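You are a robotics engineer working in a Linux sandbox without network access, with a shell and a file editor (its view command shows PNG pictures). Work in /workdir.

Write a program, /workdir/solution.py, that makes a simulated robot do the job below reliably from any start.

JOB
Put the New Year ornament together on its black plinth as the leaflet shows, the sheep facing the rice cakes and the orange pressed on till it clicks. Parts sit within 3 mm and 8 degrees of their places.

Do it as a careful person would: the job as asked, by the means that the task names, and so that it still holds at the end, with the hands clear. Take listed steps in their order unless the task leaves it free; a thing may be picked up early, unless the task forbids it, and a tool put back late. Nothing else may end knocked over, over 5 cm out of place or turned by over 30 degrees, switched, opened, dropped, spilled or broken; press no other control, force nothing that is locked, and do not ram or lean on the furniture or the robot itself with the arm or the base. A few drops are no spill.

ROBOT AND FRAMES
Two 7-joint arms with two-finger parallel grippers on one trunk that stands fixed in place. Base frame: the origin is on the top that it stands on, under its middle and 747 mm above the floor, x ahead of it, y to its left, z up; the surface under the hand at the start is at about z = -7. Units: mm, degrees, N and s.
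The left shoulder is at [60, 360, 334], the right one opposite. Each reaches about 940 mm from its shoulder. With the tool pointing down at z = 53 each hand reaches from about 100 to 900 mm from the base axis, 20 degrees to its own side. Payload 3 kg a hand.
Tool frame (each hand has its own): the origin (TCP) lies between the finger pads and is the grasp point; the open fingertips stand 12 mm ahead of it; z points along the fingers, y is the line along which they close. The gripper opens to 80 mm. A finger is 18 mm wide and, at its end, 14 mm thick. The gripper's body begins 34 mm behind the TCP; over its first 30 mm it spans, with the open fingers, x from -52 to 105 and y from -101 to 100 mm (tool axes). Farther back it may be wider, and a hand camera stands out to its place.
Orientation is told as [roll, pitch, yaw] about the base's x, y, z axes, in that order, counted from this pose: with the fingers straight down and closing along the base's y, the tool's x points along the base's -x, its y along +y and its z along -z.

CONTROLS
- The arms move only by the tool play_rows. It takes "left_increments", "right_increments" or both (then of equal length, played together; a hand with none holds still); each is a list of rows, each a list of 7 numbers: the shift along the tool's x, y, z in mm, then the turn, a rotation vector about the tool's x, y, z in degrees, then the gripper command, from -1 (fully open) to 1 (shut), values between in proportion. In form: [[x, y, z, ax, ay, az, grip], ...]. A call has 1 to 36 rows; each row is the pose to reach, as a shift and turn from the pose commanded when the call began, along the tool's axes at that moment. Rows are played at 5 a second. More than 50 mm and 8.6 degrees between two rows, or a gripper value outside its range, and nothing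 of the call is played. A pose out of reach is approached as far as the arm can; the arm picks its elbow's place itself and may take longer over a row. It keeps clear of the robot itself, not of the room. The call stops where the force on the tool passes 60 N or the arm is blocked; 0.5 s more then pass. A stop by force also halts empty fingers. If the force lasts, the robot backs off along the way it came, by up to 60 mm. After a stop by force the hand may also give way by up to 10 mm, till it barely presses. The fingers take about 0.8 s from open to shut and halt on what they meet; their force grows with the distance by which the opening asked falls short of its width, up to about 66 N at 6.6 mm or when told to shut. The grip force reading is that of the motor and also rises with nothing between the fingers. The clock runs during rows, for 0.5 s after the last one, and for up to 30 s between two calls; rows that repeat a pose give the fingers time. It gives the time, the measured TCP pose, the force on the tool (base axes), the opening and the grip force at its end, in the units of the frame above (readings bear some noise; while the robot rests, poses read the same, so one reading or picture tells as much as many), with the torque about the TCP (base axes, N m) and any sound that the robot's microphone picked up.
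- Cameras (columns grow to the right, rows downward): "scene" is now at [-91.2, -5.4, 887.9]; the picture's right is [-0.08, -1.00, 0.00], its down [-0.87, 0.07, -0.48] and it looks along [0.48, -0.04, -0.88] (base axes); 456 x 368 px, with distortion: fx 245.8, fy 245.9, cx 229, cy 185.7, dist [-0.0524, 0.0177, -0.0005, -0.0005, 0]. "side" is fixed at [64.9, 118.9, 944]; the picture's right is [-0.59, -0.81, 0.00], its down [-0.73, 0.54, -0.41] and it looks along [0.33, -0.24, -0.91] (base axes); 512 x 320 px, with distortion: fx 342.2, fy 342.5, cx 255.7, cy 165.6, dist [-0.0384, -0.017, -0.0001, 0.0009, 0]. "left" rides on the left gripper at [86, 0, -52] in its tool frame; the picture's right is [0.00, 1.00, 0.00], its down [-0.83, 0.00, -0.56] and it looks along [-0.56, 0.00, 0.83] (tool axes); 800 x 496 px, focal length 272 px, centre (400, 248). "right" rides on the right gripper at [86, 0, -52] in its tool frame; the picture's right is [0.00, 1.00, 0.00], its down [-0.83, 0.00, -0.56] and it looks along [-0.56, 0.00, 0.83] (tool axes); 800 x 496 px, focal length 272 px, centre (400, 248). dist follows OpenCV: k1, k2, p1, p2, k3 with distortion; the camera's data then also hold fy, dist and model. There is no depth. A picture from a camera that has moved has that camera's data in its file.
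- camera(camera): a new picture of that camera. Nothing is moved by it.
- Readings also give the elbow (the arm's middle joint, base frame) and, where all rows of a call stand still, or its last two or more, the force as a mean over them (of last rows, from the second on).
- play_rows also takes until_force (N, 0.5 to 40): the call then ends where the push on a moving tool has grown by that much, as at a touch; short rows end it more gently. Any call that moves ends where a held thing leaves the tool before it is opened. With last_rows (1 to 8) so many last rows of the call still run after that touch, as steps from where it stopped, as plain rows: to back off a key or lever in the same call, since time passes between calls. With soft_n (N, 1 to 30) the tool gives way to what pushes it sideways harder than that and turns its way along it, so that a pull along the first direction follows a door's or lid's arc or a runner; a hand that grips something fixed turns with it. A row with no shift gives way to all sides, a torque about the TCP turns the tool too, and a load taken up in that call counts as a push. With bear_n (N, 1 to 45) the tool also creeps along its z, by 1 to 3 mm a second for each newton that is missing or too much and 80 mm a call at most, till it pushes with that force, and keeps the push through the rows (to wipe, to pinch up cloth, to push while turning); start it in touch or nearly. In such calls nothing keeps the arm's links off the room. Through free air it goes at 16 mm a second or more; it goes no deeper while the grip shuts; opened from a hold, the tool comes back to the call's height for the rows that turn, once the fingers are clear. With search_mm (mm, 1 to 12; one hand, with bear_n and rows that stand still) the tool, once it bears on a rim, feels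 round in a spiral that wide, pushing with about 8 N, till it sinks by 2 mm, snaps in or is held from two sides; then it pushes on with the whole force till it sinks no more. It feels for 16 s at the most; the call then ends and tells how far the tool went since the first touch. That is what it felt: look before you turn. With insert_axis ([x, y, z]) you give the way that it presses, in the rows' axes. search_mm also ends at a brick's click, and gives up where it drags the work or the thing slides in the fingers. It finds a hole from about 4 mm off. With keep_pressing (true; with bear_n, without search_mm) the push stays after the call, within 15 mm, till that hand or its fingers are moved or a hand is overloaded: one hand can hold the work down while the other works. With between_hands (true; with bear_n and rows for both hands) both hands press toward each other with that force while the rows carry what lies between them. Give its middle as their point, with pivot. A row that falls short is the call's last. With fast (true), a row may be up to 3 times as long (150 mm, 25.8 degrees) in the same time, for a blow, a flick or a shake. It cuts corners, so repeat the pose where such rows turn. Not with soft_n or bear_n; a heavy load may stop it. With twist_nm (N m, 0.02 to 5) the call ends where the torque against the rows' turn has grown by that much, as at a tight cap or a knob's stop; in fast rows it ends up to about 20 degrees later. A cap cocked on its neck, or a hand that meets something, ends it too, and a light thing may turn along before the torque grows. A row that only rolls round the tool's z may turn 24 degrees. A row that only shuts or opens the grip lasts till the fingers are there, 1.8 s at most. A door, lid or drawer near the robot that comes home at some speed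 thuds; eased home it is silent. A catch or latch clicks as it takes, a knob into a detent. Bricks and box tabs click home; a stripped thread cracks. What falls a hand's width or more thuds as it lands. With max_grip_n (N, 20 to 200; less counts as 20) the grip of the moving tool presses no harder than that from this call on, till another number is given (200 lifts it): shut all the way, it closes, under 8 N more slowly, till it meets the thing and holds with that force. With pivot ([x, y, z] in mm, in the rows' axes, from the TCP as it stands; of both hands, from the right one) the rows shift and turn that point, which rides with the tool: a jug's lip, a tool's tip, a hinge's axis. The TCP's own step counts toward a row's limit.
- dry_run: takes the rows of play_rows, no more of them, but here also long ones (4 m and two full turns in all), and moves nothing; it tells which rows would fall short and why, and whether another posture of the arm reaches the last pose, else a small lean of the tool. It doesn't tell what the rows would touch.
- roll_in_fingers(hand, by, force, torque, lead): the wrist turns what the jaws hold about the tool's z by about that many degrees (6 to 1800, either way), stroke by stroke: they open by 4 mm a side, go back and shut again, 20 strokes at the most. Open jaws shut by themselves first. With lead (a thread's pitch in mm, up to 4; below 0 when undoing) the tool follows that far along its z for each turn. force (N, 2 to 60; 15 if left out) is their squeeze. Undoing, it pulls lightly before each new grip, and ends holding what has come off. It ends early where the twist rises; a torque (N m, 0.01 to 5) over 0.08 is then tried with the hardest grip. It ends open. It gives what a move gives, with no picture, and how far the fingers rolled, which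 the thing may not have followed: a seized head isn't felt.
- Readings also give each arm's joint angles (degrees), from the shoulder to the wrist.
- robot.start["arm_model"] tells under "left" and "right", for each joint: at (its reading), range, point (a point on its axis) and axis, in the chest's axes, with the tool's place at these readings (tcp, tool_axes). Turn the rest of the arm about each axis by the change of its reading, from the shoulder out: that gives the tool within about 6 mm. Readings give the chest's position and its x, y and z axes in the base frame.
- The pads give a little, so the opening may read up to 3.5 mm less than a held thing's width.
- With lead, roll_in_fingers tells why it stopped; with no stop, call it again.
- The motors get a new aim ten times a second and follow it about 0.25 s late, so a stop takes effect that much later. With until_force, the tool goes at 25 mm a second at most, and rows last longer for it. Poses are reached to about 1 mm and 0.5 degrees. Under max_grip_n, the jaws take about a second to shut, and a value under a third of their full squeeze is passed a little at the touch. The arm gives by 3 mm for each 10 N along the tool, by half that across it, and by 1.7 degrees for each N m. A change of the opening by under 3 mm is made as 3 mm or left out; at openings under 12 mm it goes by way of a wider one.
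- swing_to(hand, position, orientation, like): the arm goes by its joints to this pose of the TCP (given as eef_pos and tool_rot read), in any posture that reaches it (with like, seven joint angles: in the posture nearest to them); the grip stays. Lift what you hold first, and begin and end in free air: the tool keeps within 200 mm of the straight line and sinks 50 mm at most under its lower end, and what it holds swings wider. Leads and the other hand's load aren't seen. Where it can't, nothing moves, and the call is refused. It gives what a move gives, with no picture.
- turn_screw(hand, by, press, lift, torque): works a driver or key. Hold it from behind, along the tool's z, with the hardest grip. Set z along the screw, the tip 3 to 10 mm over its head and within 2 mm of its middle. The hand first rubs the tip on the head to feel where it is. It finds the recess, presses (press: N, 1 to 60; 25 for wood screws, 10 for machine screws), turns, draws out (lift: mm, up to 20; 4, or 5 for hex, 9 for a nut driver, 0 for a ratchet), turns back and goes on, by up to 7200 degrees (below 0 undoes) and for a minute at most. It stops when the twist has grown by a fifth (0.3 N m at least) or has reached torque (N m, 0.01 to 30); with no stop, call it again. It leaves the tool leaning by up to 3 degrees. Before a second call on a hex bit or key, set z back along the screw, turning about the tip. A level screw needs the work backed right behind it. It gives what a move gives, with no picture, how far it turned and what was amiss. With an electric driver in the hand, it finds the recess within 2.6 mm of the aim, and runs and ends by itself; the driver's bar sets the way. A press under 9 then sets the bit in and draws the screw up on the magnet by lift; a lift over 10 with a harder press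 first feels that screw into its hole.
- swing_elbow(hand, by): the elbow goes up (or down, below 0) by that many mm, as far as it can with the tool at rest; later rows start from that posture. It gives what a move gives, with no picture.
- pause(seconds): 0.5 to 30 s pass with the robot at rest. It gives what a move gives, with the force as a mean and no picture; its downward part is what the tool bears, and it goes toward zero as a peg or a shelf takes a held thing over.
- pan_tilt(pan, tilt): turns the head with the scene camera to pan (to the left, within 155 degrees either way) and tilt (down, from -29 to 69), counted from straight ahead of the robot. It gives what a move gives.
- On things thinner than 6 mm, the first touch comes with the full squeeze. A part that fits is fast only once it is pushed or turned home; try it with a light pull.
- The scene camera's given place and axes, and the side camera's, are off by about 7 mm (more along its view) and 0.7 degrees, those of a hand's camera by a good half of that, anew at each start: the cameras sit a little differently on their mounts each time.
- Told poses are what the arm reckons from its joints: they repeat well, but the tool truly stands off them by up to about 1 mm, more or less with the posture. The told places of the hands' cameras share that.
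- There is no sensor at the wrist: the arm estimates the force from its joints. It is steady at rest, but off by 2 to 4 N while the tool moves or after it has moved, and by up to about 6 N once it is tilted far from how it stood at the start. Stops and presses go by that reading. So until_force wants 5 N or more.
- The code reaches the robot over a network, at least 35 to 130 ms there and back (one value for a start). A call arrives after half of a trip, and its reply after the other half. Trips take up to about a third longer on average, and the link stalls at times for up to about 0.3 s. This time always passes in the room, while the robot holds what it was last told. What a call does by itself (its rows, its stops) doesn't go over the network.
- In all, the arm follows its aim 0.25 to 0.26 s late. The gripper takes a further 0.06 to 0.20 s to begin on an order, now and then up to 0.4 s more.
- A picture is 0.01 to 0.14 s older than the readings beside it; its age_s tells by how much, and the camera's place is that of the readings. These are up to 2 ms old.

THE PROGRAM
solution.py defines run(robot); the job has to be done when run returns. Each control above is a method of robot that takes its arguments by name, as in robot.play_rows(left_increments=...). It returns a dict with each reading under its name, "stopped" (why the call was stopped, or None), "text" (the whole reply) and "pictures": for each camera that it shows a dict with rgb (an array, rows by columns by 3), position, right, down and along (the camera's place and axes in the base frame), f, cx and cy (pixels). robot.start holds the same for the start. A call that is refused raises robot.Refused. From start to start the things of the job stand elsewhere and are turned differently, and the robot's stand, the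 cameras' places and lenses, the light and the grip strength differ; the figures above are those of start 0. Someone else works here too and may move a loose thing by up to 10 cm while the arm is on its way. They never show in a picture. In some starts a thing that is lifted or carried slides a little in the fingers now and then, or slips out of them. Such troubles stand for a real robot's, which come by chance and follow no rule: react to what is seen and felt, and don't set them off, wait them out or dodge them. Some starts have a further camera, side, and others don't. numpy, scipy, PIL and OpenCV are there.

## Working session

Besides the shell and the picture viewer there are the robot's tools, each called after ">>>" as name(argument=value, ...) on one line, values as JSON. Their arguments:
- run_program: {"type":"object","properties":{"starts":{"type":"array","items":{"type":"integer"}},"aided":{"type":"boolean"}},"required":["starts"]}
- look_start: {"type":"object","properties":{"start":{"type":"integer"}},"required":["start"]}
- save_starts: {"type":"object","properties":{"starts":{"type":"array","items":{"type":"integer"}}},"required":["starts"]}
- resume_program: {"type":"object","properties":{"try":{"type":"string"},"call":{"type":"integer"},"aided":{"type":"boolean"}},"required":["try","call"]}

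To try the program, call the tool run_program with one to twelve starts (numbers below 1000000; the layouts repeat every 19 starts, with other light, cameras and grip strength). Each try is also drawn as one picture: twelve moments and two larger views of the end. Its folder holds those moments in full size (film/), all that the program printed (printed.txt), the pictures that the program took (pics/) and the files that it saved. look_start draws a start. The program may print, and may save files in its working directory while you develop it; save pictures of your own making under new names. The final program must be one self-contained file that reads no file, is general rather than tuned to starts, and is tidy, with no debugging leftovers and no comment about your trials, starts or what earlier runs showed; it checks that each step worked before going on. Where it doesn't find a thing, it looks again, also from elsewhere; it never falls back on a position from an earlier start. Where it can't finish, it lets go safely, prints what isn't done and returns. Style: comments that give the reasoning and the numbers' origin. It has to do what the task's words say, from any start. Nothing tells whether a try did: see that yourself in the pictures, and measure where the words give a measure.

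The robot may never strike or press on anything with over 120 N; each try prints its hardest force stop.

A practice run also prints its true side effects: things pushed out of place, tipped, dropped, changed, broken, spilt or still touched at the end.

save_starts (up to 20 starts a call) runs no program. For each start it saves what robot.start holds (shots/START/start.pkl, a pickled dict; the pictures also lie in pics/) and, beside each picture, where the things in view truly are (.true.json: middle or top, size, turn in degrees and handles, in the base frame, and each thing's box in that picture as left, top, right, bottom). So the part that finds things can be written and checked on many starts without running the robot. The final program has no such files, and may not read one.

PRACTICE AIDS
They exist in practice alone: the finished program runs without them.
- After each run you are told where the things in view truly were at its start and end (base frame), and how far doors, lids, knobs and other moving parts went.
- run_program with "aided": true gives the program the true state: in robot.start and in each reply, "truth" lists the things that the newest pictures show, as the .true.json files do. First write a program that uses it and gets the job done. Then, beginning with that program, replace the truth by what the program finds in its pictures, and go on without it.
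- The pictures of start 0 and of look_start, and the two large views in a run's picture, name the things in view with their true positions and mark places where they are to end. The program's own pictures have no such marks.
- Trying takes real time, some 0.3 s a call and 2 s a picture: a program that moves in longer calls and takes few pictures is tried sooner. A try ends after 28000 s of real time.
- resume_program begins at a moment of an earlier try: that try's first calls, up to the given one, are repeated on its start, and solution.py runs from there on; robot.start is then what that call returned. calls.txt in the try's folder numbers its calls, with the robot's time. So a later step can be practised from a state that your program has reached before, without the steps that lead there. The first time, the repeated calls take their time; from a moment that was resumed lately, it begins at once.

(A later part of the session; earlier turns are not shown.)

```bash
cd /workdir && sed -n 561,1060p solution.py
```

```text
    def swing(self, joints, splits=3):
        """Go by the joints. A swing may not bulge by more than 200 mm, so a wide or a refused one is made in halves."""
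        pose = self.model.forward(joints)[0]
        angles = Rotation.from_matrix((pose @ DOWN)[:3, :3]).as_euler('xyz', degrees=True)
        try:
            if abs(joints[0] - self.joints[0]) < 95 or not splits:
                self.note(self.robot.swing_to(hand=self.side, position=pose[:3, 3].tolist(),
                                              orientation=angles.tolist(), like=joints.tolist()))
                if apart(self.pose, pose)[0] > 30:
                    raise Trouble(f'the {self.side} arm did not swing through')
                return
        except self.robot.Refused:
            if not splits:
                raise
        self.swing((self.joints + joints) / 2, splits - 1)
        self.swing(joints, splits - 1)


# ---------------------------------------------------------------- seeing
# A thing is measured by laying its model's edges on the edges in pictures of the hands' cameras.

LEAST, TYPICAL, MOST = np.array(list(PAINTS.values()), np.float32).transpose(2, 0, 1)
VIVID = [list(PAINTS).index(paint) for paint in ('red', 'orange', 'gold', 'green', 'white')]
BLUR = np.float32([0.06, 0.1, 0.2])  # how softly a paint's range ends, in each of its measures
MOUNT_SLACK = [3, 3, 5, 0.4, 0.4, 0.4]  # how far a hand's camera is off its told pose, as the robot's description has it
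SURE, FOUND, DOUBTED = 0.5, 0.3, 0.2  # a thing in its place has a support of 0.4 to 0.8, a mere guess of about 0.1
CHANCE, CLEARLY = 0.04, 0.06  # by chance, a wrong fit may be better than the right one by the first, hardly by the second


def likeness(tones, paint):
    """1 where a colour lies in the paint's range, falling to 0 outside it."""
    excess = np.maximum(np.maximum(LEAST[paint] - tones, tones - MOST[paint]), 0) / BLUR
    return np.exp(-0.5 * (excess ** 2).sum(-1))


class Thing:
    """A model and where it is."""

    def __init__(self, name, shape, pose):
        self.name, self.shape, self.pose = name, shape, pose

    def at(self, pose):
        return Thing(self.name, self.shape, pose)

    @property
    def middle(self):
        return carry(self.pose, self.shape.middle)

    @property
    def bottom(self):
        return carry(self.pose, self.shape.corners)[:, 2].min()

    def distance(self, other):
        """How far it is from another thing; below 0 where it reaches into that."""
        return other.shape.distance(carry(inv(other.pose) @ self.pose, self.shape.cloud[::5])).min()

    def cast(self, origin, rays):
        back = inv(self.pose)
        return self.shape.cast(carry(back, origin), rays @ back[:3, :3].T)


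class View:
    """A picture from a hand's camera."""

    def __init__(self, picture, arm):
        self.arm, self.tool, self.told = arm, arm.pose, frame(picture['position'])
        self.told[:3, :3] = Rotation.from_matrix(np.c_[picture['right'], picture['down'], picture['along']]).as_matrix()
        self.focal, self.centre = picture['f'], np.array([picture['cx'], picture['cy']]) - 0.5
        self.rgb = picture['rgb'].astype(np.float32)
        # Paper, fingers and cakes are white, so the palest tenth of the picture shows its colour cast.
        colours = self.rgb[::3, ::3].reshape(-1, 3)
        colours = colours[colours.max(1) <= max(249, np.median(colours.max(1)))]
        self.white = np.median(colours[colours.min(1) >= np.percentile(colours.min(1), 90)], 0) + 1
        self.fingers = [Thing('finger', FINGER, self.tool @ finger) for finger in finger_frames(arm.gap)]
        self.held = [arm.held.at(self.tool @ arm.held.pose)] if arm.held else []

    @property
    def pose(self):
        return self.told @ self.arm.mount_error

    def project(self, points):
        local = carry(inv(self.pose), points)
        return self.centre + self.focal * local[..., :2] / np.maximum(local[..., 2:], 1)

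    def rays(self, pixels):
        return np.c_[(pixels - self.centre) / self.focal, np.ones(len(pixels))] @ self.pose[:3, :3].T

    def shows(self, pixels, margin=4):
        return (np.abs(pixels - self.centre) < self.centre - margin).all(-1)

    def colours(self, pixels):
        return cv2.remap(self.rgb, pixels.astype(np.float32), None, cv2.INTER_LINEAR)

    def tones(self, colours):
        """The measures in which PAINTS are told; the 0.08 keeps the grain of dark places down."""
        return np.log(colours / self.white + 0.08) @ np.float32([[1, 0, 0.5], [-1, 1, 0.5], [0, -1, 0]])

    def hidden(self, points, others):
        """Which points lie behind the fingers, what they hold or the other things."""
        eye, hidden = self.pose[:3, 3], np.zeros(len(points), bool)
        rays = points - eye
        lengths = norm(rays, axis=1)
        for other in self.fingers + self.held + list(others):
            to = other.middle - eye
            near = ~hidden & (norm(np.cross(rays, to), axis=1) < other.shape.radius * lengths)
            if near.any():
                hidden[near] = (1 - other.cast(eye, rays[near])[0]) * lengths[near] > 0.3
        return hidden


def outline(thing, eye, focal, spacing, wanted=None):
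    """Points on the edges of a thing that show from the eye, spacing pixels apart; for each a step of one
    pixel across the edge, and the paints before and behind that step."""
    shape, back = thing.shape, inv(thing.pose)
    edges, origin = shape.edges, carry(back, eye)
    first, second = edges[:, 6:9] @ origin + edges[:, 9] > 0, edges[:, 10:13] @ origin + edges[:, 13] > 0
    sharp = (edges[:, 6:9] * edges[:, 10:13]).sum(1) < 0.5  # gentler creases are shaded smoothly
    edges = edges[(first != second) | first & sharp]
    a, b = carry(thing.pose, edges[:, :3]) - eye, carry(thing.pose, edges[:, 3:6]) - eye
    across = np.cross(a, b)
    lengths = focal * norm(across, axis=1) / (norm(a, axis=1) * norm(b, axis=1))
    marks = np.arange(spacing / 2, lengths.sum(), spacing)
    k = np.searchsorted(np.cumsum(lengths), marks)
    rays = a[k] + ((np.cumsum(lengths)[k] - marks) / lengths[k])[:, None] * (b - a)[k]
    steps = across[k] * (norm(rays, axis=1) / norm(across[k], axis=1) / focal)[:, None]
    keep = np.flatnonzero(wanted(eye + rays)) if wanted else np.arange(len(rays))
    keep = keep[(1 - thing.cast(eye, rays[keep])[0]) * norm(rays[keep], axis=1) < 0.3]
    rays, steps = rays[keep], steps[keep]
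    far, piece, face = [r.reshape(2, -1) for r in thing.cast(eye, np.vstack([rays - 0.7 * steps, rays + 0.7 * steps]))]
    paints, normals = np.where(np.isfinite(far), shape.paints[piece], 0), shape.planes[face, :3]
    jump = np.abs(np.diff(np.minimum(far, 9), axis=0))[0] * norm(rays, axis=1) > 4
    real = (paints[0] != paints[1]) | (paints[0] > 0) & (jump | ((normals[0] * normals[1]).sum(1) < 0.5))
    return eye + rays[real], steps[real], paints[:, real]


class Edges:
    """A thing's outline in one view, with the offset and the strength of the picture's edge at each point."""

    def __init__(self, thing, view, reach, others=(), spacing=3):
        points, steps, paints = outline(thing, view.pose[:3, 3], view.focal, spacing,
                                        lambda points: view.shows(view.project(points)))
        clear = ~(view.hidden(points - 3 * steps, others) | view.hidden(points + 3 * steps, others))
        self.view, self.points, paints = view, points[clear], paints[:, clear]
        pixels = view.project(self.points)
        along = view.project(self.points + 0.01 * np.cross(self.points - view.pose[:3, 3], steps[clear])) - pixels
        along /= norm(along, axis=1)[:, None]
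        self.normals = along @ [[0, -1], [1, 0]]
        self.counts = np.where(paints[0] == paints[1], 0.4, 1.0)  # a crease shows only in a lucky light
        self.offsets = self.strengths = np.zeros(0)
        if not len(pixels):
            return
        self.counts /= cKDTree(pixels).query_ball_point(pixels, spacing / 3, return_length=True)  # edges may coincide
        offsets = np.arange(-reach - 1.5, reach + 1.6, 0.5)
        lines = pixels[:, None] + offsets[:, None] * self.normals[:, None]
        strips = [view.colours(lines + side * along[:, None]) for side in (-1, 0, 1)]
        colours = sum(strips) / 3
        change, sideways = norm(colours[:, 2:] - colours[:, :-2], axis=2), norm(strips[2] - strips[0], axis=2)[:, 3:-3]
        before, here, after = change[:, 1:-3], change[:, 2:-2], change[:, 3:-1]
        tones = view.tones(colours)
        # An edge counts if it is distinct, runs the right way, and has the right paints on its two sides.
        least = 4 + 0.05 * norm(colours[:, 3:-3], axis=2)
        strength = here ** 2 / (here ** 2 + least ** 2 + 0.6 * sideways ** 2) * (here >= before) * (here > after)
        seen, expected = (tones[:, 6:] - tones[:, :-6]) / BLUR, (TYPICAL[paints[1]] - TYPICAL[paints[0]]) / BLUR
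        agreement = (seen * expected[:, None]).sum(2) / (norm(seen, axis=2) * norm(expected, axis=1)[:, None] + 1e-6)
        sure = np.clip(norm(expected, axis=1) / 2 - 0.5, 0, 1)[:, None]
        strength *= 1 - sure * np.clip(0.6 - 1.2 * agreement, 0, 1)
        strength *= (0.6 + 0.4 * likeness(tones[:, :-6], paints[0, :, None])) * (0.6 + 0.4 * likeness(tones[:, 6:], paints[1, :, None]))
        offsets = offsets[3:-3] + 0.25 * (before - after) / np.minimum(before - 2 * here + after, -1e-6)
        best = np.arange(len(pixels)), (strength * np.exp(-(np.minimum(np.abs(offsets), 99) / reach) ** 2)).argmax(1)
        self.strengths = strength[best]
        self.offsets = np.where(self.strengths > 0, offsets[best], 0)
        # The models are good to about 0.15 mm. Errors along an outline hang together, so many points
        # tell little more than twenty.
        noise = np.hypot(0.15 + reach / 15, 0.15 * view.focal / norm(self.points - view.pose[:3, 3], axis=1))
        self.weights = self.strengths * self.counts / (1 + (self.offsets / (0.3 + reach / 4)) ** 2) ** 2
        self.weights *= 20 / (20 + len(pixels)) / noise ** 2

    def slopes(self):
        """How far the offsets move with a shift of each point along the base's axes."""
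        local = carry(inv(self.view.pose), self.points)
        slopes = self.view.focal / local[:, 2:] * np.c_[self.normals, -(self.normals * local[:, :2]).sum(1) / local[:, 2]]
        return slopes @ self.view.pose[:3, :3].T


def support(thing, views, others=()):
    """The share of a thing's outline that the pictures bear out, and how many of its points they show."""
    found = shown = 0
    for view in views:
        edges = Edges(thing, view, 2, others)
        found += (edges.counts * edges.strengths * np.exp(-(edges.offsets / 1.3) ** 2)).sum()
        shown += edges.counts.sum()
    return found / (shown + 3), shown


def fit(thing, views, slack, reach, others=(), pivot=None, shift=(0, 0, 0)):
    """The thing moved onto its edges in the pictures, which are looked for that many pixels far at first; gives its
    support, and the thing. slack is how far it may be off, in shifts along and turns about the axes of pivot.
    The fit begins with the shift, of which it keeps only as much as the edges call for."""
    pivot, slack = frame(thing.middle) if pivot is None else pivot, np.array(slack, float)
    start, unknowns = inv(pivot) @ thing.pose, np.r_[shift, np.zeros(3)]
    thing = thing.at(pivot @ frame(shift) @ start)
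    for reach in np.geomspace(reach, 1.5, 5):
        normal, pull = np.diag(slack ** -2), -unknowns / slack ** 2
        for view in views:
            edges = Edges(thing, view, reach, others, max(2.5, reach * 0.7))
            if len(edges.points):
                slopes, levers = edges.slopes() @ pivot[:3, :3], carry(inv(pivot), edges.points) - unknowns[:3]
                rows = np.c_[slopes, np.radians(np.cross(levers, slopes))]
                normal += rows.T @ (rows * edges.weights[:, None])
                pull += rows.T @ (edges.offsets * edges.weights)
        unknowns += np.linalg.solve(normal, pull)
        thing = thing.at(pivot @ frame(unknowns[:3], unknowns[3:]) @ start)
    return support(thing, views, others)[0], thing


def best_of(fits, doubt=0.0):
    """The best of some pairs of a support and a thing; to beat the first, another has to be better by doubt."""
    return max(fits, key=lambda found: found[0] + doubt * (found is fits[0]))


def best_fit(guesses, views, slack, reach, others=(), pivot=None, doubt=0.0):
    """The support of the guess that fits best, and that guess fitted."""
    return best_of([fit(guess, views, slack, reach, others, pivot) for guess in guesses], doubt)


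class Calibration:
    """The kit's scale, the table's height and how the cameras sit, from pictures of the plinth from several sides.
    The plinth is found in each picture by itself, and all is then set to bring its corners to where they were found."""

    def __init__(self):
        self.corners = Shape(MODELS['plinth']).corners[::10]
        self.marks = []  # for each hand, its pictures with the corners' pixels
        self.unknowns = np.array([USUAL_SCALE, USUAL_TABLE])  # then, for each hand: the plinth's x, y and yaw, and the mount's error

    def plinth(self, unknowns):
        return Thing('plinth', Shape(MODELS['plinth'], unknowns[0]), frame((*unknowns[-9:-7], unknowns[1])) @ spin(unknowns[-7]))

    def sighted(self, plinth, view, good):
        """A mount may be 10 mm off, too far for the edges to pull the plinth in; so a poor fit is begun again from all round."""
        slack = 8, 8, 12, 0.7, 0.7, 3
        fits = [best_fit([plinth], [view], slack, 6)]
        for z in 0, -11, 11:
            if best_of(fits)[0] < good:
                guesses = [plinth.at(frame((x, y, z)) @ plinth.pose) for x in (-12, -4, 4, 12) for y in (-12, -4, 4, 12)]
                fits.append(best_fit(guesses, [view], slack, 9))
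        return best_of(fits, CHANCE)

    def misses(self, unknowns, marks):
        misses = [(unknowns[:2] - (USUAL_SCALE, USUAL_TABLE)) / (0.03, 6)]
        for own, row in zip(marks, unknowns[2:].reshape(-1, 9)):
            points = carry(frame((*row[:2], unknowns[1])) @ spin(row[2]), self.corners * unknowns[0])
            misses.append(row[3:] / MOUNT_SLACK)
            for view, pixels in own:
                view.arm.mount_error = frame(row[3:6], row[6:])
                misses.append((view.project(points) - pixels).ravel())
        return misses

    def add(self, views, pose):
        """Take in one hand's pictures of a plinth at about that pose. Gives the plinth, or None if they don't agree."""
        unknowns = np.r_[self.unknowns, pose[:2, 3], heading(pose), np.zeros(6)]
        for good in SURE, FOUND, FOUND:
            plinth = self.plinth(unknowns)
            fits = [self.sighted(plinth, view, good) for view in views]
            marks = self.marks + [[(view, view.project(carry(seen.pose, self.corners * unknowns[0])))
                                   for view, (score, seen) in zip(views, fits) if score > DOUBTED]]
            unknowns = least_squares(lambda x: np.concatenate(self.misses(x, marks)), unknowns, loss='soft_l1', x_scale='jac').x
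            misses = self.misses(unknowns, marks)[-len(views):]
        if len(marks[-1]) == len(views) > 3 and np.sqrt(np.square(misses).mean(1)).max() < 1:  # good ones miss by 0.2 pixels
            self.marks, self.unknowns = marks, unknowns
            return self.plinth(unknowns)


class Map:
    """Pictures laid on level planes and averaged, to find where a model's view from above fits in."""
    TURNS = 8  # directions of edges that are told apart

    def __init__(self, views, centre, half, step, blind=()):
        self.views, self.step, self.layers = views, step, {}
        self.size = tuple(int(2 * h / step) for h in half)
        self.corner = np.array(centre[:2]) - half
        self.pictures = []
        for view in views:
            fine = step * view.focal / max(view.pose[2, 3] - centre[2], 80)  # pixels to a cell
            clear = np.ones(view.rgb.shape[:2], np.uint8)
            for thing in view.fingers + view.held + list(blind):
                for piece in thing.shape.pieces:
                    cv2.fillConvexPoly(clear, cv2.convexHull(view.project(carry(thing.pose, piece)).astype(np.int32)), 0)
            self.pictures.append(np.dstack([cv2.GaussianBlur(view.rgb, (0, 0), 0.3 * fine), cv2.erode(clear, np.ones((9, 9)))]))

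    def layer(self, height):
        """For each cell at that height, how like each paint it is and how like an edge in each direction."""
        if height not in self.layers:
            total, seen = np.zeros((len(PAINTS) + self.TURNS, *self.size[::-1]), np.float32), 0
            cells = np.array([[self.step, 0, self.corner[0]], [0, self.step, self.corner[1]], [0, 0, height], [0, 0, 1]])
            for view, picture in zip(self.views, self.pictures):
                lens = np.array([[view.focal, 0, view.centre[0]], [0, view.focal, view.centre[1]], [0, 0, 1]])
                warp = lens @ inv(view.pose)[:3] @ cells
                flat = cv2.warpPerspective(picture, warp, self.size, flags=cv2.INTER_LINEAR | cv2.WARP_INVERSE_MAP)
                depth = warp[2, 0] * np.arange(self.size[0]) + warp[2, 1] * np.arange(self.size[1])[:, None] + warp[2, 2]
                weight = cv2.erode(flat[..., 3], np.ones((3, 3))) * (depth > 20) * np.float32(300 / np.maximum(depth, 150))
                tones = view.tones(flat[..., :3])
                gx, gy = [cv2.Sobel(tones / BLUR, -1, k, 1 - k, scale=1 / 8) for k in (1, 0)]
                xx, xy, yy = [(a * b) @ np.ones(3, np.float32) for a, b in ((gx, gx), (gx, gy), (gy, gy))]
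                for paint in range(1, len(PAINTS)):
                    total[paint] += weight * likeness(tones, paint)
                for k, a in enumerate(np.arange(self.TURNS) * 2 * np.pi / self.TURNS):
                    along = np.maximum(((xx - yy) * float(np.cos(a)) + 2 * xy * float(np.sin(a))) / (xx + yy + 0.12), 0)
                    total[len(PAINTS) + k] += weight * cv2.dilate(along ** 2, np.ones((2, 2)))
                seen = seen + weight
            self.layers[height] = total / (seen + 0.3)
        return self.layers[height]

    def match(self, points, slopes, paints, weights, yaw):
        """For each cell, the weighted sum of what lies under a set of marks that is centred there and turned
        by yaw. A mark asks for its paint or, where it has none, for an edge with its slope."""
        (w, h), total, rise = self.size, np.zeros(self.size[::-1], np.float32), 2 * self.step
        shifts = np.round(carry(spin(yaw), points)[:, :2] / self.step).astype(int)
        kinds = np.where(paints, paints, len(PAINTS) + np.round((slopes + yaw) * self.TURNS / 180).astype(int) % self.TURNS)
        for z, kind, (x, y), weight in zip(points[:, 2].tolist(), kinds, shifts.tolist(), weights.tolist()):
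            layer = self.layer(rise * round(z / rise))
            total[max(-y, 0):h - y, max(-x, 0):w - x] += weight * layer[kind, max(y, 0):h + y, max(x, 0):w + x]
        return total

    def search(self, thing, yaws, count):
        """The best few places for a thing that lies as this one does, turned by any of the yaws."""
        thing = thing.at(frame((*-thing.middle[:2], 0)) @ thing.pose)
        eye, radius = thing.middle + 3000 * UP, thing.shape.radius
        points, steps, paints = outline(thing, eye, 3000 / self.step, max(1.0, radius / self.step / 12),
                                        lambda points: points[:, 2] < 150)  # what is higher shows in too few views
        # Each edge should show, with the thing's paint on its side of it and not on the other.
        marks = [(point, np.degrees(np.arctan2(step[1], step[0])), 0, 1) for point, step in zip(points, steps)]
        for side, way in (0, -1), (1, 1):
            for point, step, paint, other in zip(points, steps, paints[side], paints[1 - side]):
                if paint and paint != other:
                    marks += [(point + way * step, 0, paint, 0.6), (point - way * step * (1 if other else 2), 0, paint, -0.6)]
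        marks = [*map(np.array, zip(*marks))]
        scores = np.array([self.match(*marks, yaw) for yaw in yaws]) / len(points)
        # And none of its vivid paints may be missing.
        rays = np.c_[np.mgrid[-radius:radius:24j, -radius:radius:24j].reshape(2, -1).T, np.full(576, -3000)]
        far, piece, _ = thing.cast(eye, rays)
        hit = np.isfinite(far)
        points, paints = eye + rays[hit] * far[hit, None], thing.shape.paints[piece[hit]]
        for paint in VIVID:
            patch = points[paints == paint]
            if len(patch) > 0.06 * len(points):
                patch = patch[::len(patch) // 12 + 1]
                ones = np.ones(len(patch), int)
                scores *= np.minimum([0.3 + 1.4 * self.match(patch, ones, paint * ones, ones / len(ones), yaw) for yaw in yaws], 1)
        found, spread = [], int(max(12, radius / 3) / self.step)
        for _ in range(count):
            k, y, x = np.unravel_index(scores.argmax(), scores.shape)
            place = frame((*(self.corner + (x * self.step, y * self.step)), 0)) @ spin(yaws[k])
            found.append(thing.at(place @ thing.pose))
            scores[np.abs(wrap(yaws - yaws[k])) < 60, max(y - spread, 0):y + spread, max(x - spread, 0):x + spread] = 0
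        return found


# ---------------------------------------------------------------- what is where

WHOLE_TABLE = (370, 0), (290, 640)  # middle and half size of the part of the table that the arms work on


def turned(name, pose, step=15):
    """The poses that look like this one."""
    return np.array([pose @ spin(a) for a in (range(0, 360, step) if name in ROUND else [0])])


def nearest(views, thing):
    """The four pictures that show a thing from nearest."""
    views = [view for view in views if view.shows(view.project(thing.middle), -thing.shape.radius)]
    return sorted(views, key=lambda view: norm(view.pose[:3, 3] - thing.middle))[:4]


def likelihood(found):
    """For comparing fits: parts mostly stand upright, so another rest has to fit a little better."""
    score, thing = found
    return score + 0.03 * (thing.pose[2, 2] > 0.95)


class Scene:
    """The table and the things on it, as last seen."""

    def __init__(self):
        self.table = USUAL_TABLE
        self.leaflet = self.plinth = None
        self.trays, self.loose = [], []
        self.placed = {}  # the part of each step that is done
        self.backs = {}  # where each part's back last pointed
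        self.resize(USUAL_SCALE)

    def resize(self, scale):
        self.scale = scale
        self.shapes = {name: Shape(model, 1 if name in ('leaflet', 'easel') else scale) for name, model in MODELS.items()}

    def new(self, name, turn=(0, 0, 0), floor=0.0):
        """A thing turned like that, with its lowest point that far over the table."""
        shape, pose = self.shapes[name], frame(turn=turn)
        return Thing(name, shape, raised(pose, self.table + floor - carry(pose, shape.corners)[:, 2].min()))

    def others(self, *things):
        return [t for t in (self.plinth, *self.trays, *self.loose, *self.placed.values()) if t and t not in things]

    def seat(self, step):
        return self.plinth.pose @ frame(np.multiply(step.seat, self.scale))

    def goals(self, step):
        """The poses in which a part may be let go at its seat, each with a cost."""
        seat = self.seat(step)
        goals = [(0, pose) for pose in turned(step.name, seat)]
        if step.name == 'sheep':
            # The bamboo behind it is in the way of an upright hand. Tipped forward on its front edge by up
            # to 14 degrees, the sheep's base still fits its shallow socket, and falls back into it.
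            edge = frame((0, -10.7 * self.scale, 0))
            goals += [(1 + tip / 10, seat @ frame((0, 0.5, 0)) @ edge @ frame(turn=(tip, 0, 0)) @ inv(edge)) for tip in (8, 11, 14)]
        return goals

    def lifted(self, tool, part):
        """Where the hand goes with a part that it has just gripped: out of any rack or socket, or off the peg."""
        on_peg = norm(carry(inv(self.plinth.pose), part.middle)[:2] - np.multiply((0, -12), self.scale)) < 10
        return raised(tool, 65 if on_peg else 30)

    def missing(self):
        """The names of the parts whose places aren't known."""
        wanted = collections.Counter(step.name for step in STEPS)
        return list((wanted - collections.Counter(part.name for part in self.others())).elements())

    def move_plinth(self, pose):
        for part in self.placed.values():
            part.pose = pose @ inv(self.plinth.pose) @ part.pose
        self.plinth.pose = pose

    def grounded(self, thing):
        """The thing let down on to the table or, if it is a part, on to what is under most of its middle."""
        eye = np.array((*thing.middle[:2], self.table + 1000))
        rays = np.array(list(itertools.product((-9, 0, 9), (-9, 0, 9), [-1000])), float)
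        bases = [t for t in self.others() if t not in self.loose] if thing.name in RESTS else []
        drop = np.percentile(np.min([base.cast(eye, rays)[0] for base in bases] + [np.ones(9)], 0), 75)
        return thing.at(raised(thing.pose, eye[2] - 1000 * drop - thing.bottom))

    def settle(self, thing, views, others, off=6.0, shift=(0, 0, 0)):
        """Fit a resting thing that is up to off mm out; gives its support and the thing."""
        views = nearest(views, thing)
        if not views:
            return 0, thing
        axis = thing.pose[:3, 2]
        rolls = thing.name in ('bamboo', *ROUND) and abs(axis[2]) < 0.3
        tilt = 0.3 if abs(axis[2]) > 0.99 else 4
        pivot, roll = frame(thing.middle) @ spin(np.degrees(np.arctan2(axis[1], axis[0]))), 30 if rolls else tilt
        if thing.name in RACKS and axis[2] > 0.99:  # a board may lean in its rack
            pivot, roll = thing.pose, 2
        slack = off, off, 0.6, roll, tilt, 12 * min(1, 50 / thing.shape.radius)
        reach = np.clip(off * views[0].focal / norm(views[0].pose[:3, 3] - thing.middle), 3, 14)
        score, seen = fit(thing, views, slack, reach, others, pivot, shift)
        normal = seen.pose[:3, 1]
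        if thing.name in RACKS and abs(normal[2]) > 0.996:  # a board lies flat if it seems to within 5 degrees and 3 mm
            levelling = frame(seen.middle, np.degrees(np.cross(normal, UP) * normal[2])) @ frame(-seen.middle)
            flat = self.grounded(seen.at(levelling @ seen.pose))
            seen = flat if norm(flat.middle - seen.middle) < 3 else seen
        return score, seen

    def pin_down(self, thing, views, others, off=6.0):
        """Like settle. But an edge may be taken for its neighbour, so a poor fit is begun again from all round."""
        fits = [self.settle(thing, views, others, min(off, 4))]
        if 'tray' in thing.name:  # set off by its rim's thickness, it still fits fairly
            fits += [self.settle(thing.at(fits[0][1].pose @ frame((x, y, 0))), views, others, 2)
                     for x in (-4, 0, 4) for y in (-4, 0, 4) if x or y]
        if fits[0][0] < SURE:
            fits += [self.settle(thing, views, others, 0.75 * off, carry(spin(a), (0, off, 0))) for a in range(0, 360, 60)]
        return best_of(fits, CHANCE)

    def best_twin(self, thing, views, others):
        """Like settle, for the best of the poses that the thing may have been mistaken for and its own."""
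        poses = [thing.pose @ twin for twin in [np.eye(4), *TWINS.get(thing.name, [])]]
        return max((self.settle(thing.at(pose), views, others, 3) for pose in poses), key=likelihood)

    def cocked(self, part, depth, views):
        """Like settle, for a part that sticks somewhere on its way into a socket that deep."""
        def fitted(poses):
            return best_fit([part.at(pose) for pose in poses], nearest(views, part), (4, 4, 4, 8, 8, 12), 8, self.others())

        tilt = min(15, np.degrees(depth / np.ptp(part.shape.corners[:, 0])))  # with one end on the rim
        turns = (0, 0, 0), (tilt, 0, 0), (-tilt, 0, 0), (0, tilt, 0), (0, -tilt, 0)
        rough = fitted(part.pose @ frame((0, 0, height), turn) for height in np.arange(0, depth + 4, 6) for turn in turns)[1]
        return fitted(rough.pose @ frame((x, 0, 0)) for x in range(-9, 10, 3))  # it may have slid along there

    def chart(self, views, area=WHOLE_TABLE, step=3.0, blind=()):
        """A map of that part of the table, leaving out the leaflet, which has pictures of all the parts."""
        return Map(views, (*area[0], self.table), np.array(area[1]), step, [t for t in (self.leaflet, *blind) if t])

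    def find(self, name, chart, yaws=(-180, 180), floor=0.0):
        """The likeliest place on the chart for one more thing of that name, lying any way, and its support."""
        others, finds = [o for o in self.others() if not o.name == name == 'plinth'], []
        taken = [o.middle for o in others if (o.name in RESTS) == (name in RESTS)]
        solids = [self.plinth] if name in RESTS else []
        for turn in RESTS.get(name, [(0, 0, 0)]):
            thing = self.new(name, turn, floor)
            step = min(30, np.degrees(1.5 * chart.step / np.abs(thing.shape.corners[:, :2]).max()))
            turns = np.zeros(1) if name in ROUND and turn[1] % 180 == 0 else np.arange(*yaws, step)
            guesses = [t for t in map(self.grounded, chart.search(thing, turns, 14))
                       if all(norm(t.middle - middle) > 18 for middle in taken) and all(t.distance(o) > -7 for o in solids)]
```

```bash
cd /workdir && sed -n 1061,1500p solution.py
```

```text
            fits = [self.settle(t, chart.views, others, 2 * chart.step) for t in guesses[:5 if finds else 10]]
            if fits:
                best = best_of(fits)[1]
                best = self.pin_down(self.grounded(best), chart.views, others, 1.5 * chart.step)[1]
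                finds.append(self.best_twin(best, chart.views, others))
                if finds[-1][0] > SURE and name not in (*ROUND, 'sign'):  # those look much the same in other rests
                    break
        return max(finds, key=likelihood, default=(0, None))

    def find_tray(self, chart):
        """Add a tray, turned so that its rack fits, with the screen or the sign that stands in that rack."""
        score, tray = self.find('tray', chart, (0, 180))
        if score < DOUBTED:
            return
        # It is only 20 mm longer than wide, so a quarter turn about any of its corners fits two of its sides as well.
        across = best_of([self.settle(tray.at(tray.pose @ frame((x, y, 0), (0, 0, 90))), chart.views, self.others(), 5)
                          for x in (-10, 0, 10) for y in (-10, 0, 10)])[1]
        options = []
        for name, tray, turn in itertools.product(RACKS, (tray, across), (0, 180)):
            if all(other.name != name + ' tray' for other in self.trays):
                whole = Thing(name + ' tray', self.shapes[name + ' tray'], tray.pose @ spin(turn))
                whole = self.settle(whole, chart.views, self.others(), 4)[1]
                score, part = self.settle(self.racked(whole), chart.views, self.others() + [whole], 2)
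                options.append((score + 2 * support(whole, chart.views, self.others() + [part])[0], whole, part))
        _, whole, part = best_of(options)
        score, whole = self.pin_down(self.grounded(whole), chart.views, self.others() + [part], 3)
        if score > FOUND and all(norm(whole.middle - other.middle) > 150 for other in self.trays):  # or it is the other's sides
            self.backs.setdefault(part.name, part.pose[:3, 1])
            self.trays.append(self.grounded(whole))

    def racked(self, tray):
        name = tray.name.split()[0]
        return Thing(name, self.shapes[name], tray.pose @ frame(np.multiply(RACKS[name], self.scale)))

    def find_missing(self, views, area=WHOLE_TABLE):
        """Look in the pictures for whatever has no known place. The plinth's colours are much like the
        parts', so it comes last."""
        chart = self.chart(views, area, blind=[self.plinth, *self.placed.values()])
        for _ in range(2 - len(self.trays)):
            self.find_tray(chart)
        for name in self.missing():
            finds = []
            for found in self.candidates(name, chart):
                finds.append(found)
                if found[0] > SURE:
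                    break
            score, part = best_of(finds, CHANCE)
            if score > FOUND:
                self.loose.append(self.faced(part, views) if name in RACKS else part)

    def faced(self, board, views):
        """A board's outline doesn't tell how it is turned. Its two faces look the same, so its back stays where it was,
        or is the face that it lies on. A lying sign's foot is the end with no writing."""
        if board.pose[:3, 1] @ (self.backs.get(board.name, UP) - 2 * UP) < 0:
            board = board.at(board.pose @ spin(180))
        if board.name == 'screen' or board.pose[2, 2] > 0.7:
            return board
        poses = board.pose, board.pose @ frame(2 * board.shape.middle, (0, 180, 0))
        feet = np.array([carry(pose, np.mgrid[-9:10, -3:-2, 5:16].reshape(3, -1).T) for pose in poses])
        seeing = [v for v in views if v.shows(v.project(feet)).all() and not v.hidden(np.vstack(feet), self.others()).any()]
        return board.at(poses[np.argmin(sum(view.tones(view.colours(view.project(feet)))[..., 2].std(1) for view in seeing or views))])

    def candidates(self, name, chart):
        """Places for a part with their supports: in its rack, anywhere on the chart, cocked in the rack, and by or on the plinth."""
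        racked = [self.racked(tray) for tray in self.trays if tray.name == name + ' tray']
        for part in racked:
            yield self.pin_down(part, chart.views, self.others(), 2)
        yield self.find(name, chart, floor=FLOOR / 2)
        for part in racked:
            yield self.cocked(part, RACK_DEPTH, chart.views)
        chart = self.chart(chart.views, (self.plinth.middle[:2], (190, 190)))
        score, part = best_of([self.find(name, chart, floor=floor) for floor in (0, SLAB, STAND)])
        yield score - 0.08, part


# ---------------------------------------------------------------- planning

HOVER = 70.0  # the hand looks at a part from this far back, and leaves it by as much
MOST_LEAN = 65.0

Grip = collections.namedtuple('Grip', 'pose width cost')  # pose: the tool in the part's frame
# A way to fetch a part: the posture to begin in, where the tool grips and how wide the jaws come there,
# the legs to over the part, and the rest of the way.
Pick = collections.namedtuple('Pick', 'arm joints grip tool opening legs rest')


@functools.lru_cache(None)
def grips(name, shape, scale):
    """The ways to hold a part: both pads meet it well, and the hand's body stays off it. The pads are soft,
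    so a part that they meet far from their middles tips over between them, and a small slide loses it."""
    found = []
    for point, yaws, cost, *turn in PINCHES[name]:
        for yaw, lean, back in itertools.product(yaws, range(-135, 136, 15), (0, 3, 5, 7, 9, 11)):
            pose = backed(tool_pose(np.multiply(point, scale), yaw, *turn) @ frame(turn=(0, lean, 0)), back)
            points = carry(inv(pose), shape.cloud)
            x, y, z = points.T
            passed, padded = y[(np.abs(x) < 10) & (z < 13)], points[(np.abs(x) < 9) & (-7 < z) & (z < 12)]
            if len(padded) and np.ptp(passed) - np.ptp(padded[:, 1]) < 0.8:
                ends = padded[:, 1].min(), padded[:, 1].max()
                off = max(norm(padded[np.abs(padded[:, 1] - end) < 0.6].mean(0)[::2] - (0, 2.5)) for end in ends)
                pose = pose @ frame((0, sum(ends) / 2, 0))
                if off < 7.5 and HAND.distance(carry(inv(pose), shape.cloud[z < -25])).min(initial=99) > 3:
                    found.append(Grip(pose, np.ptp(ends), cost + 0.025 * off ** 2 + 0.03 * back))
    return found


def edge_grips(scale):
    """The ways to hold a sign that lies on its back. Only the pads' corners get at its edges, 1.5 mm past their
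    middles, but it is light enough for that."""
    found = []
    for height, yaws, width in (50, (90, 270), 28), (35, (90, 270), 28), (31.8, (0, 180), 63.6):
        for yaw, lean in itertools.product(yaws, range(-45, 46, 15)):
            pose = tool_pose((0, 0, height * scale), yaw, (90, 0, 0)) @ frame(turn=(0, lean, 0))
            found.append(Grip(frame((0, 1.5 - carry(pose, FINGER.corners)[:, 1].max(), 0)) @ pose, width * scale, 0))
    return found


def lean_cost(tool):
    lean = np.degrees(np.arccos(max(-1, min(1, -tool[2, 2]))))
    return (lean / 40) ** 2 if lean < MOST_LEAN else np.inf


def stretch_cost(arm, tool):
    """An arm works best with its wrist some 480 mm from its shoulder. It hardly folds to under 290, and on its way
    down the wrist passes the shoulder's height."""
    wrist = tool[:3, 3] - 210 * tool[:3, 2] - arm.shoulder
    return ((norm(wrist) - 480) / 350) ** 2 + max(0, 310 - norm((*wrist[:2], max(wrist[2], 0)))) / 15


class Planner:
    """Finds grips and ways that keep clear of the scene as it is now, leaving out the part in question."""

    def __init__(self, scene, part=None, leeway=0.0):
        self.scene, self.things = scene, scene.others(part)
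        self.leeway = leeway  # a plan that is under way may cut its margins by this much
        self.rated = {}  # how well the grips suit a list of goals, which doesn't depend on where the part comes from
        easel = [Thing('easel', scene.shapes['easel'], scene.leaflet.pose)] if scene.leaflet else []
        # The screen has play in its slot, and may lean either way.
        leaning = [t.at(t.pose @ frame(turn=(lean, 0, 0))) for t in self.things if t.name == 'screen' for lean in (-3, 3)]
        self.room = Room(scene.table, [carry(t.pose, t.shape.cloud) for t in self.things + easel + leaning])
        self.top = max((carry(t.pose, t.shape.corners)[:, 2].max() - scene.table for t in self.things), default=0)

    def stance_cost(self, tool, gap, part, depth=0.0):
        """How bad it is to stand there round a part, to get away along the fingers or straight up out of a
        socket that deep, and to see the part or the socket's rim from there."""
        floor, body, fingers = part.bottom, np.inf, np.inf
        if fingertips(tool, gap) < floor + 1 - self.leeway:
            return np.inf
        for pose in [backed(tool, way) for way in (0, 12, 35, HOVER)] + [raised(tool, (depth + 30) * k) for k in (0.3, 0.6, 1)]:
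            body, fingers = np.minimum((body, fingers), self.room.hand_clearance(pose, gap, floor))
            if body < 2 - self.leeway or fingers < 1.2 - self.leeway:
                return np.inf
        eye, target = carry(raised(tool, 15), CAMERA), part.pose[:3, 3] + depth * UP if depth else part.middle
        hidden = any(thing.cast(eye, (target - eye)[None])[0][0] < 0.8 for thing in self.things)
        return (max(0, 15 - body) / 9) ** 2 + (max(0, 7 - fingers) / 4) ** 2 + hidden

    def clear(self, poses, gap, held, margin):
        for pose in poses:
            if min(self.room.hand_clearance(pose, gap)) < margin - self.leeway:
                return False
            if held and self.room.part_clearance(pose @ held.pose, held.shape) < min(margin, 15) - self.leeway:
                return False
        return True

    def reach(self, arm, joints, poses):
        """The joints at the end of a path, if the arm can follow it with its links clear."""
        track = arm.model.follow(joints, poses, 4 - 2 * self.leeway)
        if track is not None and all(self.room.arm_clearance(arm, q, pose) > 5 - 3 * self.leeway
                                     for q, pose in zip(track[::-2], poses[::-2])):
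            return track[-1] if track else joints

    def route(self, arm, joints, start, goal, gap, held=None, lowest=0):
        """Up, across and down again: the three legs and the joints at their end, or None. Things may have been
        moved, so it crosses over the tallest of them. It may bow forward, as the arm can't fold tightly
        enough to pass close by its shoulder."""
        hang = max(12, goal[2, 3] - carry(goal @ held.pose, held.shape.corners)[:, 2].min()) if held else 12
        level = max(min(start[2, 3], goal[2, 3]), self.scene.table + max(lowest, self.top + hang + 12))
        for extra, bow in itertools.product((0, 360, -360), (0, 70, 140)):
            if abs(wrap(unfold(goal)[3] - unfold(start)[3]) + extra) > 320 or bow > norm(goal[:2, 3] - start[:2, 3]) / 2:
                continue
            for height in np.arange(level, max(level, 400) + 1, 35):
                a, b = (raised(pose, max(0, height - pose[2, 3])) for pose in (start, goal))
                across = line(a, b, extra, 20, bow)
                ends = across[:2] + across[-2:] + line(b, goal, step=20)
                if self.clear(across[2:-2], gap, held, 22 - 4 * self.leeway) and self.clear(ends, gap, held, 2):
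                    legs = [line(start, a), line(a, b, extra, bow=bow), line(b, goal)]
                    legs = [[] if np.allclose(leg[-1], begin) else leg for leg, begin in zip(legs, (start, a, b))]
                    end = self.reach(arm, joints, sum(legs, []))
                    if end is not None:
                        return legs, end
                    break

    def postures(self, arm, tool):
        """Postures high over the table from which the arm may come down to that pose."""
        x, y, _ = backed(tool, 150)[:3, 3] - arm.shoulder
        bearing = np.clip(np.degrees(np.arctan2(y, x)), -75, 75)
        for elbow, turns in itertools.product((0, 30, -30), (0, 360, -360)):
            joints = arm.posture(bearing, unfold(tool)[3] + turns, elbow)
            roll = np.clip(joints[6], *arm.model.limits[:, 6] + (10, -10))
            if abs(roll - joints[6]) < 40:  # the other joints can make up for that much
                yield np.r_[joints[:6], roll]

    def placings(self, arm, part, grip, goals, depth):
        """The best few goals to which that arm can take a part in that grip, with their costs, best first."""
        def rated():
            rough = [(cost + lean_cost(goal @ grip.pose) + stretch_cost(arm, goal @ grip.pose), goal) for cost, goal in goals]
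            for cost, goal in sorted((option for option in rough if option[0] < np.inf), key=lambda option: option[0]):
                cost += self.stance_cost(goal @ grip.pose, grip.width + RELEASE, part.at(goal), depth)
                if cost < np.inf:
                    yield cost, goal

        return sorted(itertools.islice(rated(), 16), key=lambda option: option[0])

    def carries(self, arm, joints, start, part, grip, options, depth):
        """Ways to get the part from start to those goals, best first: each goal, the legs to over it, and the
        legs down to it and away."""
        def effort(option):
            return option[0] + abs(wrap(unfold(option[1] @ grip.pose)[3] - unfold(start)[3])) / 400

        for _, goal in sorted(options, key=effort)[:8]:
            tool = goal @ grip.pose
            over = raised(tool, depth + 25)
            way = self.route(arm, joints, start, over, grip.width, part.at(inv(grip.pose)))
            rest = [line(over, tool), line(tool, backed(tool, HOVER))]
            if way and self.reach(arm, way[1], sum(rest, [])) is not None:
                yield goal, way[0], rest

    def dips(self, arm, goal, depth):
        """Ways to get the held screen into its slot corner first, as poses of the tool. Tipped by 8 degrees, it dips
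        one corner in 7 mm short of the slot's end, slides on to 3 mm past that, and is levelled about the corner."""
        for end in 1, -1:
            corner = frame((end * arm.held.shape.corners[:, 0].max(), 0, 0))
            poses = [goal @ corner @ frame((end * x, 0, depth + z), (0, end * tilt, 0)) @ inv(arm.held.pose @ corner)
                     for x, z, tilt in ((-7, 5, 8), (-7, -7, 8), (2, -7, 8), (3, -7, 0))]
            if self.clear(poses, arm.gap, None, 3) and self.reach(arm, arm.joints, poses) is not None:
                yield poses

    def picks(self, arms, part, goals, depth, shunned=(), patience=200, askew=False):
        """Arms, postures and grips that take the part to one of the goals, best first. Candidates are rated by their
        leans at first, and fully only when they come to the top. With askew, the jaws may also come at the sheep
        off its square and turn it as they shut; that hold is good enough for moving it aside."""
        if not goals:
            return
        flat = part.name == 'sign' and part.pose[2, 1] < -0.7
        ways = edge_grips(self.scene.scale) if flat else grips(part.name, part.shape, self.scene.scale)
        placings = self.rated.setdefault((part.name, flat, depth, np.array([goal for _, goal in goals]).tobytes()),
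                                         functools.lru_cache(None)(lambda arm, k: self.placings(arm, part, ways[k], goals, depth)))
        queue, count, poses = [], itertools.count(), [(0, pose) for pose in turned(part.name, part.pose, 6)]
        if askew and part.name == 'sheep':
            poses += [(abs(a), frame(part.middle) @ spin(a) @ frame(-part.middle) @ part.pose) for a in (-30, -15, 15, 30)]
        for (k, grip), arm in itertools.product(enumerate(ways), arms):
            tools = [(twist, pose @ grip.pose) for twist, pose in poses if not twist or grip.width < 30]
            tools = [(twist, tool) for twist, tool in tools if lean_cost(tool) < np.inf]
            least = tools and min(cost + lean_cost(goal @ grip.pose) + stretch_cost(arm, goal @ grip.pose) for cost, goal in goals)
            queue += [(grip.cost + twist / 6 + least + lean_cost(tool) + stretch_cost(arm, tool), next(count), least, 0,
                       (arm, k, tool, min(grip.width + twist / 3 + SPARE, OPEN))) for twist, tool in tools if least < np.inf]
        heapq.heapify(queue)
        failed = list(shunned) * 2
        while queue and len(failed) < 2 * len(shunned) + patience:
            cost, _, assumed, counted, candidate = heapq.heappop(queue)
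            arm, k, tool, opening = candidate
            # What is like a failed try comes later.
            cost += sum(other is arm and np.trace(pose[:3, :3].T @ tool[:3, :3]) > 2.5 for other, pose in failed[counted:])
            if assumed is not None:
                cost += self.stance_cost(tool, opening, part)
                cost += placings(arm, k)[0][0] - assumed if cost < np.inf and placings(arm, k) else np.inf
            if cost == np.inf:
                continue
            if queue and cost > queue[0][0]:
                heapq.heappush(queue, (cost, next(count), None, len(failed), candidate))
                continue
            failed.append((arm, tool))
            hover, lifted = backed(tool, HOVER), self.scene.lifted(tool, part)
            down_and_up = [line(hover, tool), line(tool, lifted)]
            for joints in self.postures(arm, tool):
                way = self.route(arm, joints, arm.model.forward(joints)[0], hover, opening)
                end = self.reach(arm, way[1], sum(down_and_up, [])) if way else None
                onward = end is not None and next(self.carries(arm, end, lifted, part, ways[k], placings(arm, k), depth), None)
                if onward:
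                    yield Pick(arm, joints, ways[k], tool, opening, way[0], down_and_up + onward[1] + onward[2])
                    break

    def spots(self, part):
        """The most open places to set a part down, with their costs: flat ones on the trays, and on the table
        between the job's own things, where nothing foreign lies."""
        scene, reach = self.scene, 0.8 * part.shape.radius + 8
        known = [carry(t.pose, t.shape.corners)[:, :2] for t in self.things]
        hull = ConvexHull(np.vstack(known + [carry(scene.leaflet.pose, [(-150, -98, 0), (150, -98, 0)])[:, :2]])).equations
        spots = np.mgrid[200:620:12, -500:500:12].reshape(2, -1).T
        heights = self.room.points[:, 2] - scene.table
        rims, standing = (cKDTree(self.room.points[heights > least, :2]).query(spots)[0] for least in (FLOOR + 2, 26))
        costs = (np.maximum(130 - standing, 0) / 80) ** 2 + (norm(spots - (420, 0), axis=1) / 450) ** 2
        costs[(rims < reach) | ((spots @ hull[:, :2].T + hull[:, 2]).max(1) > -reach)] = np.inf
        for _ in range(6):
            if costs.min() < np.inf:
                yield costs.min(), spots[costs.argmin()]
                costs[norm(spots - spots[costs.argmin()], axis=1) < 70] = np.inf

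    def stations(self, part, turns):
        """Goals for setting a part down for a while, in any of these attitudes."""
        return [(cost, self.scene.grounded(part.at(frame((*(spot - part.at(turn).middle[:2]), 0)) @ turn)).pose)
                for cost, spot in self.spots(part) for turn in turns]

    def waypoints(self, part, seat):
        """Lists of goals that bring a part nearer to how it is to stand at its seat, the most helpful first."""
        scene, yaws = self.scene, [spin(heading(seat) + a) for a in range(0, 360, 60)]
        now = part.pose.copy()
        now[:3, 3] = 0
        if part.name in RACKS:  # these can't stand by themselves
            yield [(0, scene.racked(tray).pose @ spin(a)) for tray in scene.trays if tray.name == part.name + ' tray' for a in (0, 180)]
        else:
            for rest in (frame(turn=turn) for turn in RESTS[part.name]):
                if rest[2, 2] > min(now[2, 2] + 0.2, 0.99):
                    goals, axis = self.stations(part, [yaw @ rest for yaw in yaws]), np.cross(now[2, :3], UP)
                    # So near the table, the hand can't lean far enough to turn a sheep from its side on to its foot.
                    # It need not: the sheep rights itself from up to 30 degrees.
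                    if part.name == 'sheep' and rest[2, 2] > 0.99 and norm(axis) > 0.5:
                        tipped = frame(turn=20 * axis / norm(axis))
                        goals += [(cost + 1, goal) for cost, goal in self.stations(part, [yaw @ tipped for yaw in yaws])]
                    yield goals
        if now[2, 2] < 0.9:
            yield self.stations(part, [yaw @ now for yaw in yaws])

    def detours(self, arms, part, step):
        """For a part that no grip takes straight to its seat: what to move first, and to which goals. Best are those
        from which the seat can be reached, or else a nearer waypoint. If the part is boxed in, a neighbour has to go."""
        scene, nearer, doubtful = self.scene, [], []

        def leading(goals, targets, depth):
            return [(cost, goal) for cost, goal in goals if any(self.picks(arms, part.at(goal), targets, depth, patience=4))]

        for goals in self.waypoints(part, scene.seat(step)):
            goals = [(cost, goal) for cost, goal in goals if max(apart(goal, part.pose)) > 30]
            if any(self.picks(arms, part, goals, RACK_DEPTH, patience=100, askew=True)):
                yield part, leading(goals, scene.goals(step), step.depth * scene.scale)
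                doubtful.append((goals, nearer))
            nearer = nearer + goals
        for goals, targets in doubtful:
            yield part, leading(goals, targets, RACK_DEPTH)
            yield part, goals
        for other in sorted(scene.loose, key=lambda other: norm(other.middle - part.middle))[1:4]:
            if norm(other.middle - part.middle) < 150:
                yield other, [(cost, goal) for cost, goal in next(Planner(scene, other).waypoints(other, other.pose))
                              if norm(other.at(goal).middle - part.middle) > 150]

    def drags(self, arms, part, step):
        """Ways to draw a boxed-in part with the shut fingertips to where it can be gripped, the shortest first:
        the arm, its pose on the part's top, and the shift."""
        scene, top, options = self.scene, carry(part.pose, part.shape.corners)[:, 2].max(), []
        goals = sum(self.waypoints(part, scene.seat(step)), scene.goals(step))
        for yaw, lean in itertools.product(range(0, 360, 20), range(-45, 46, 15)):
            tool = backed(tool_pose(part.middle, yaw) @ frame(turn=(0, lean, 0)), 12)
            tool = raised(tool, top - fingertips(tool, 0))
            cost = self.stance_cost(tool, 0, part) + 3 * lean_cost(tool)
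            options += [(cost + stretch_cost(arm, tool), arm, tool) for arm in arms if cost < np.inf]
        options.sort(key=lambda option: option[0])
        for length, bearing in itertools.product((32, 60, 88, 120), range(0, 360, 15)):
            shifts = [frame(carry(spin(bearing), (way, 0, 0))) for way in range(length, -1, -4)]
            room = [self.room.part_clearance(raised(shift @ part.pose, 2.5), part.shape) for shift in shifts]
            if room[0] > 0.5 and min(room) > min(0.5, room[-1] - 1):  # it may be drawn off what it is propped on
                free = [(arm, tool, shifts[0]) for _, arm, tool in options if self.clear(shifts[::3] @ tool, 0, None, 2)]
                if free and any(self.picks(arms, scene.grounded(part.at(shifts[0] @ part.pose)), goals, RACK_DEPTH, patience=10)):
                    yield from free[:6]


def plinth_shift(scene, arms, part, step):
    """A shift of the plinth that lets a hand get at a step's seat, nearest to the middle between the arms first. It is
    zero if there is no need or none helps, and under the 5 cm by which things may end out of place."""
    start, around = scene.plinth.pose, [*scene.trays, *scene.loose, scene.leaflet]
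    shifts = sorted((carry(spin(a), (44, 0, 0)) for a in range(0, 360, 20)), key=lambda shift: norm(start[:2, 3] + shift[:2] - (330, 0)))
    for shift in [np.zeros(3)] + shifts[:9]:
        scene.move_plinth(frame(shift) @ start)
        planner = Planner(scene, part)
        picks = (planner.picks(arms, part.at(goal), [(0, goal)], step.depth, patience=20) for _, goal in scene.goals(step)[:4])
        helps = (not shift.any() or min(map(scene.plinth.distance, around)) > 10) and any(map(any, picks))
        scene.move_plinth(start)
        if helps:
            return shift
    return np.zeros(3)


# ---------------------------------------------------------------- the job

HIGH = 365.0  # a swing that begins this high stays over the leaflet
BLIND = 185.0  # and at this height the hand is over any part, seen or not
ENTERED = 3.5  # a part that is this far below a socket's rim is past its chamfer
# Where a part that met a rim is tried next, round by round. It is least sure along the tool's x, which the camera looks along.
MISSES = [[(0, 0), (-1.2, 0), (1.2, 0), (0, 1.2), (0, -1.2), (-2.5, 0), (2.5, 0)],
          [(0, 0), (2, 1.3), (-2, -1.3), (2, -1.3), (-2, 1.3)],
          [(0, 0), (4, 0), (-4, 0), (0, 2.4), (0, -2.4)]]
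TRIES = 14  # looks, detours and tries for one step


def sits(step, errors):
    """Whether these measures, taken together, put a step's part well within the job's 3 mm and 8 degrees of its seat.
    No socket holds a bamboo's yaw, which a picture tells to about 3 degrees."""
    errors = [(error[:3, 3], turn_of(error)) for error in errors if error is not None]
    shift, turn = np.median(errors, 0) if errors else np.full((2, 3), np.inf)
    return norm(shift) < 2.4 and norm(turn[:2] if step.name in ROUND else turn) < (4.5 if step.name == 'bamboo' else 6)


class Job:
    def __init__(self, robot):
        self.robot, self.scene = robot, Scene()
        self.arms = [Arm(robot, side) for side in SIDE]
        self.busy = None  # the arm that is over the table
        self.tried = []  # the hands' poses at the grips that were tried in this step
        self.mishaps = 0  # how many there were in the present grip
        self.unsure = False  # whether something has gone wrong since the last look round
        self.clicked = self.leaning = False  # whether the orange has clicked, and whether the screen leans in its slot
        self.touches = collections.Counter()  # how often each of those two was pressed or righted in its place
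        self.slid = False  # whether the plinth has been slid into reach, which is done only once

    # ---- getting about

    def rise(self, arm):
        """Take the hand up from among the things, and upright if there is room for that."""
        if arm.pose[2, 3] > HIGH - 10:
            return
        planner, (x, y, _) = Planner(self.scene, leeway=1.5), arm.pose[:3, 3] - arm.shoulder
        bearing, out = np.clip(np.degrees(np.arctan2(y, x)), -50, 50), np.clip(np.hypot(x, y), 380, 560)
        above = raised(arm.pose, HIGH - arm.pose[2, 3])
        spot = (*(arm.shoulder + carry(spin(bearing), (out, 0, 0)))[:2], HIGH)
        goals = [tool_pose(spot, unfold(above)[3] + turn) for turn in (0, 45, -45)] + [frame(spot - above[:3, 3]) @ above]
        for goal in goals:
            way = planner.route(arm, arm.joints, arm.pose, goal, arm.gap, arm.held)
            if way and arm.gets_along(way[0]):
                return arm.travel(*way[0])
        # Hemmed in: straight up as far as the robot lets it, and once it is over everything, away from the robot.
        arm.play(line(arm.pose, above))
        if BLIND < arm.pose[2, 3] < HIGH - 10:
            arm.play(line(arm.pose, frame((330 - arm.pose[0, 3], -arm.pose[1, 3] / 2, 0)) @ arm.pose))
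            arm.play(line(arm.pose, raised(arm.pose, HIGH - arm.pose[2, 3])))

    def park(self):
        if self.busy:
            self.rise(self.busy)
            self.busy.swing(PARKED)
            self.busy = None
```

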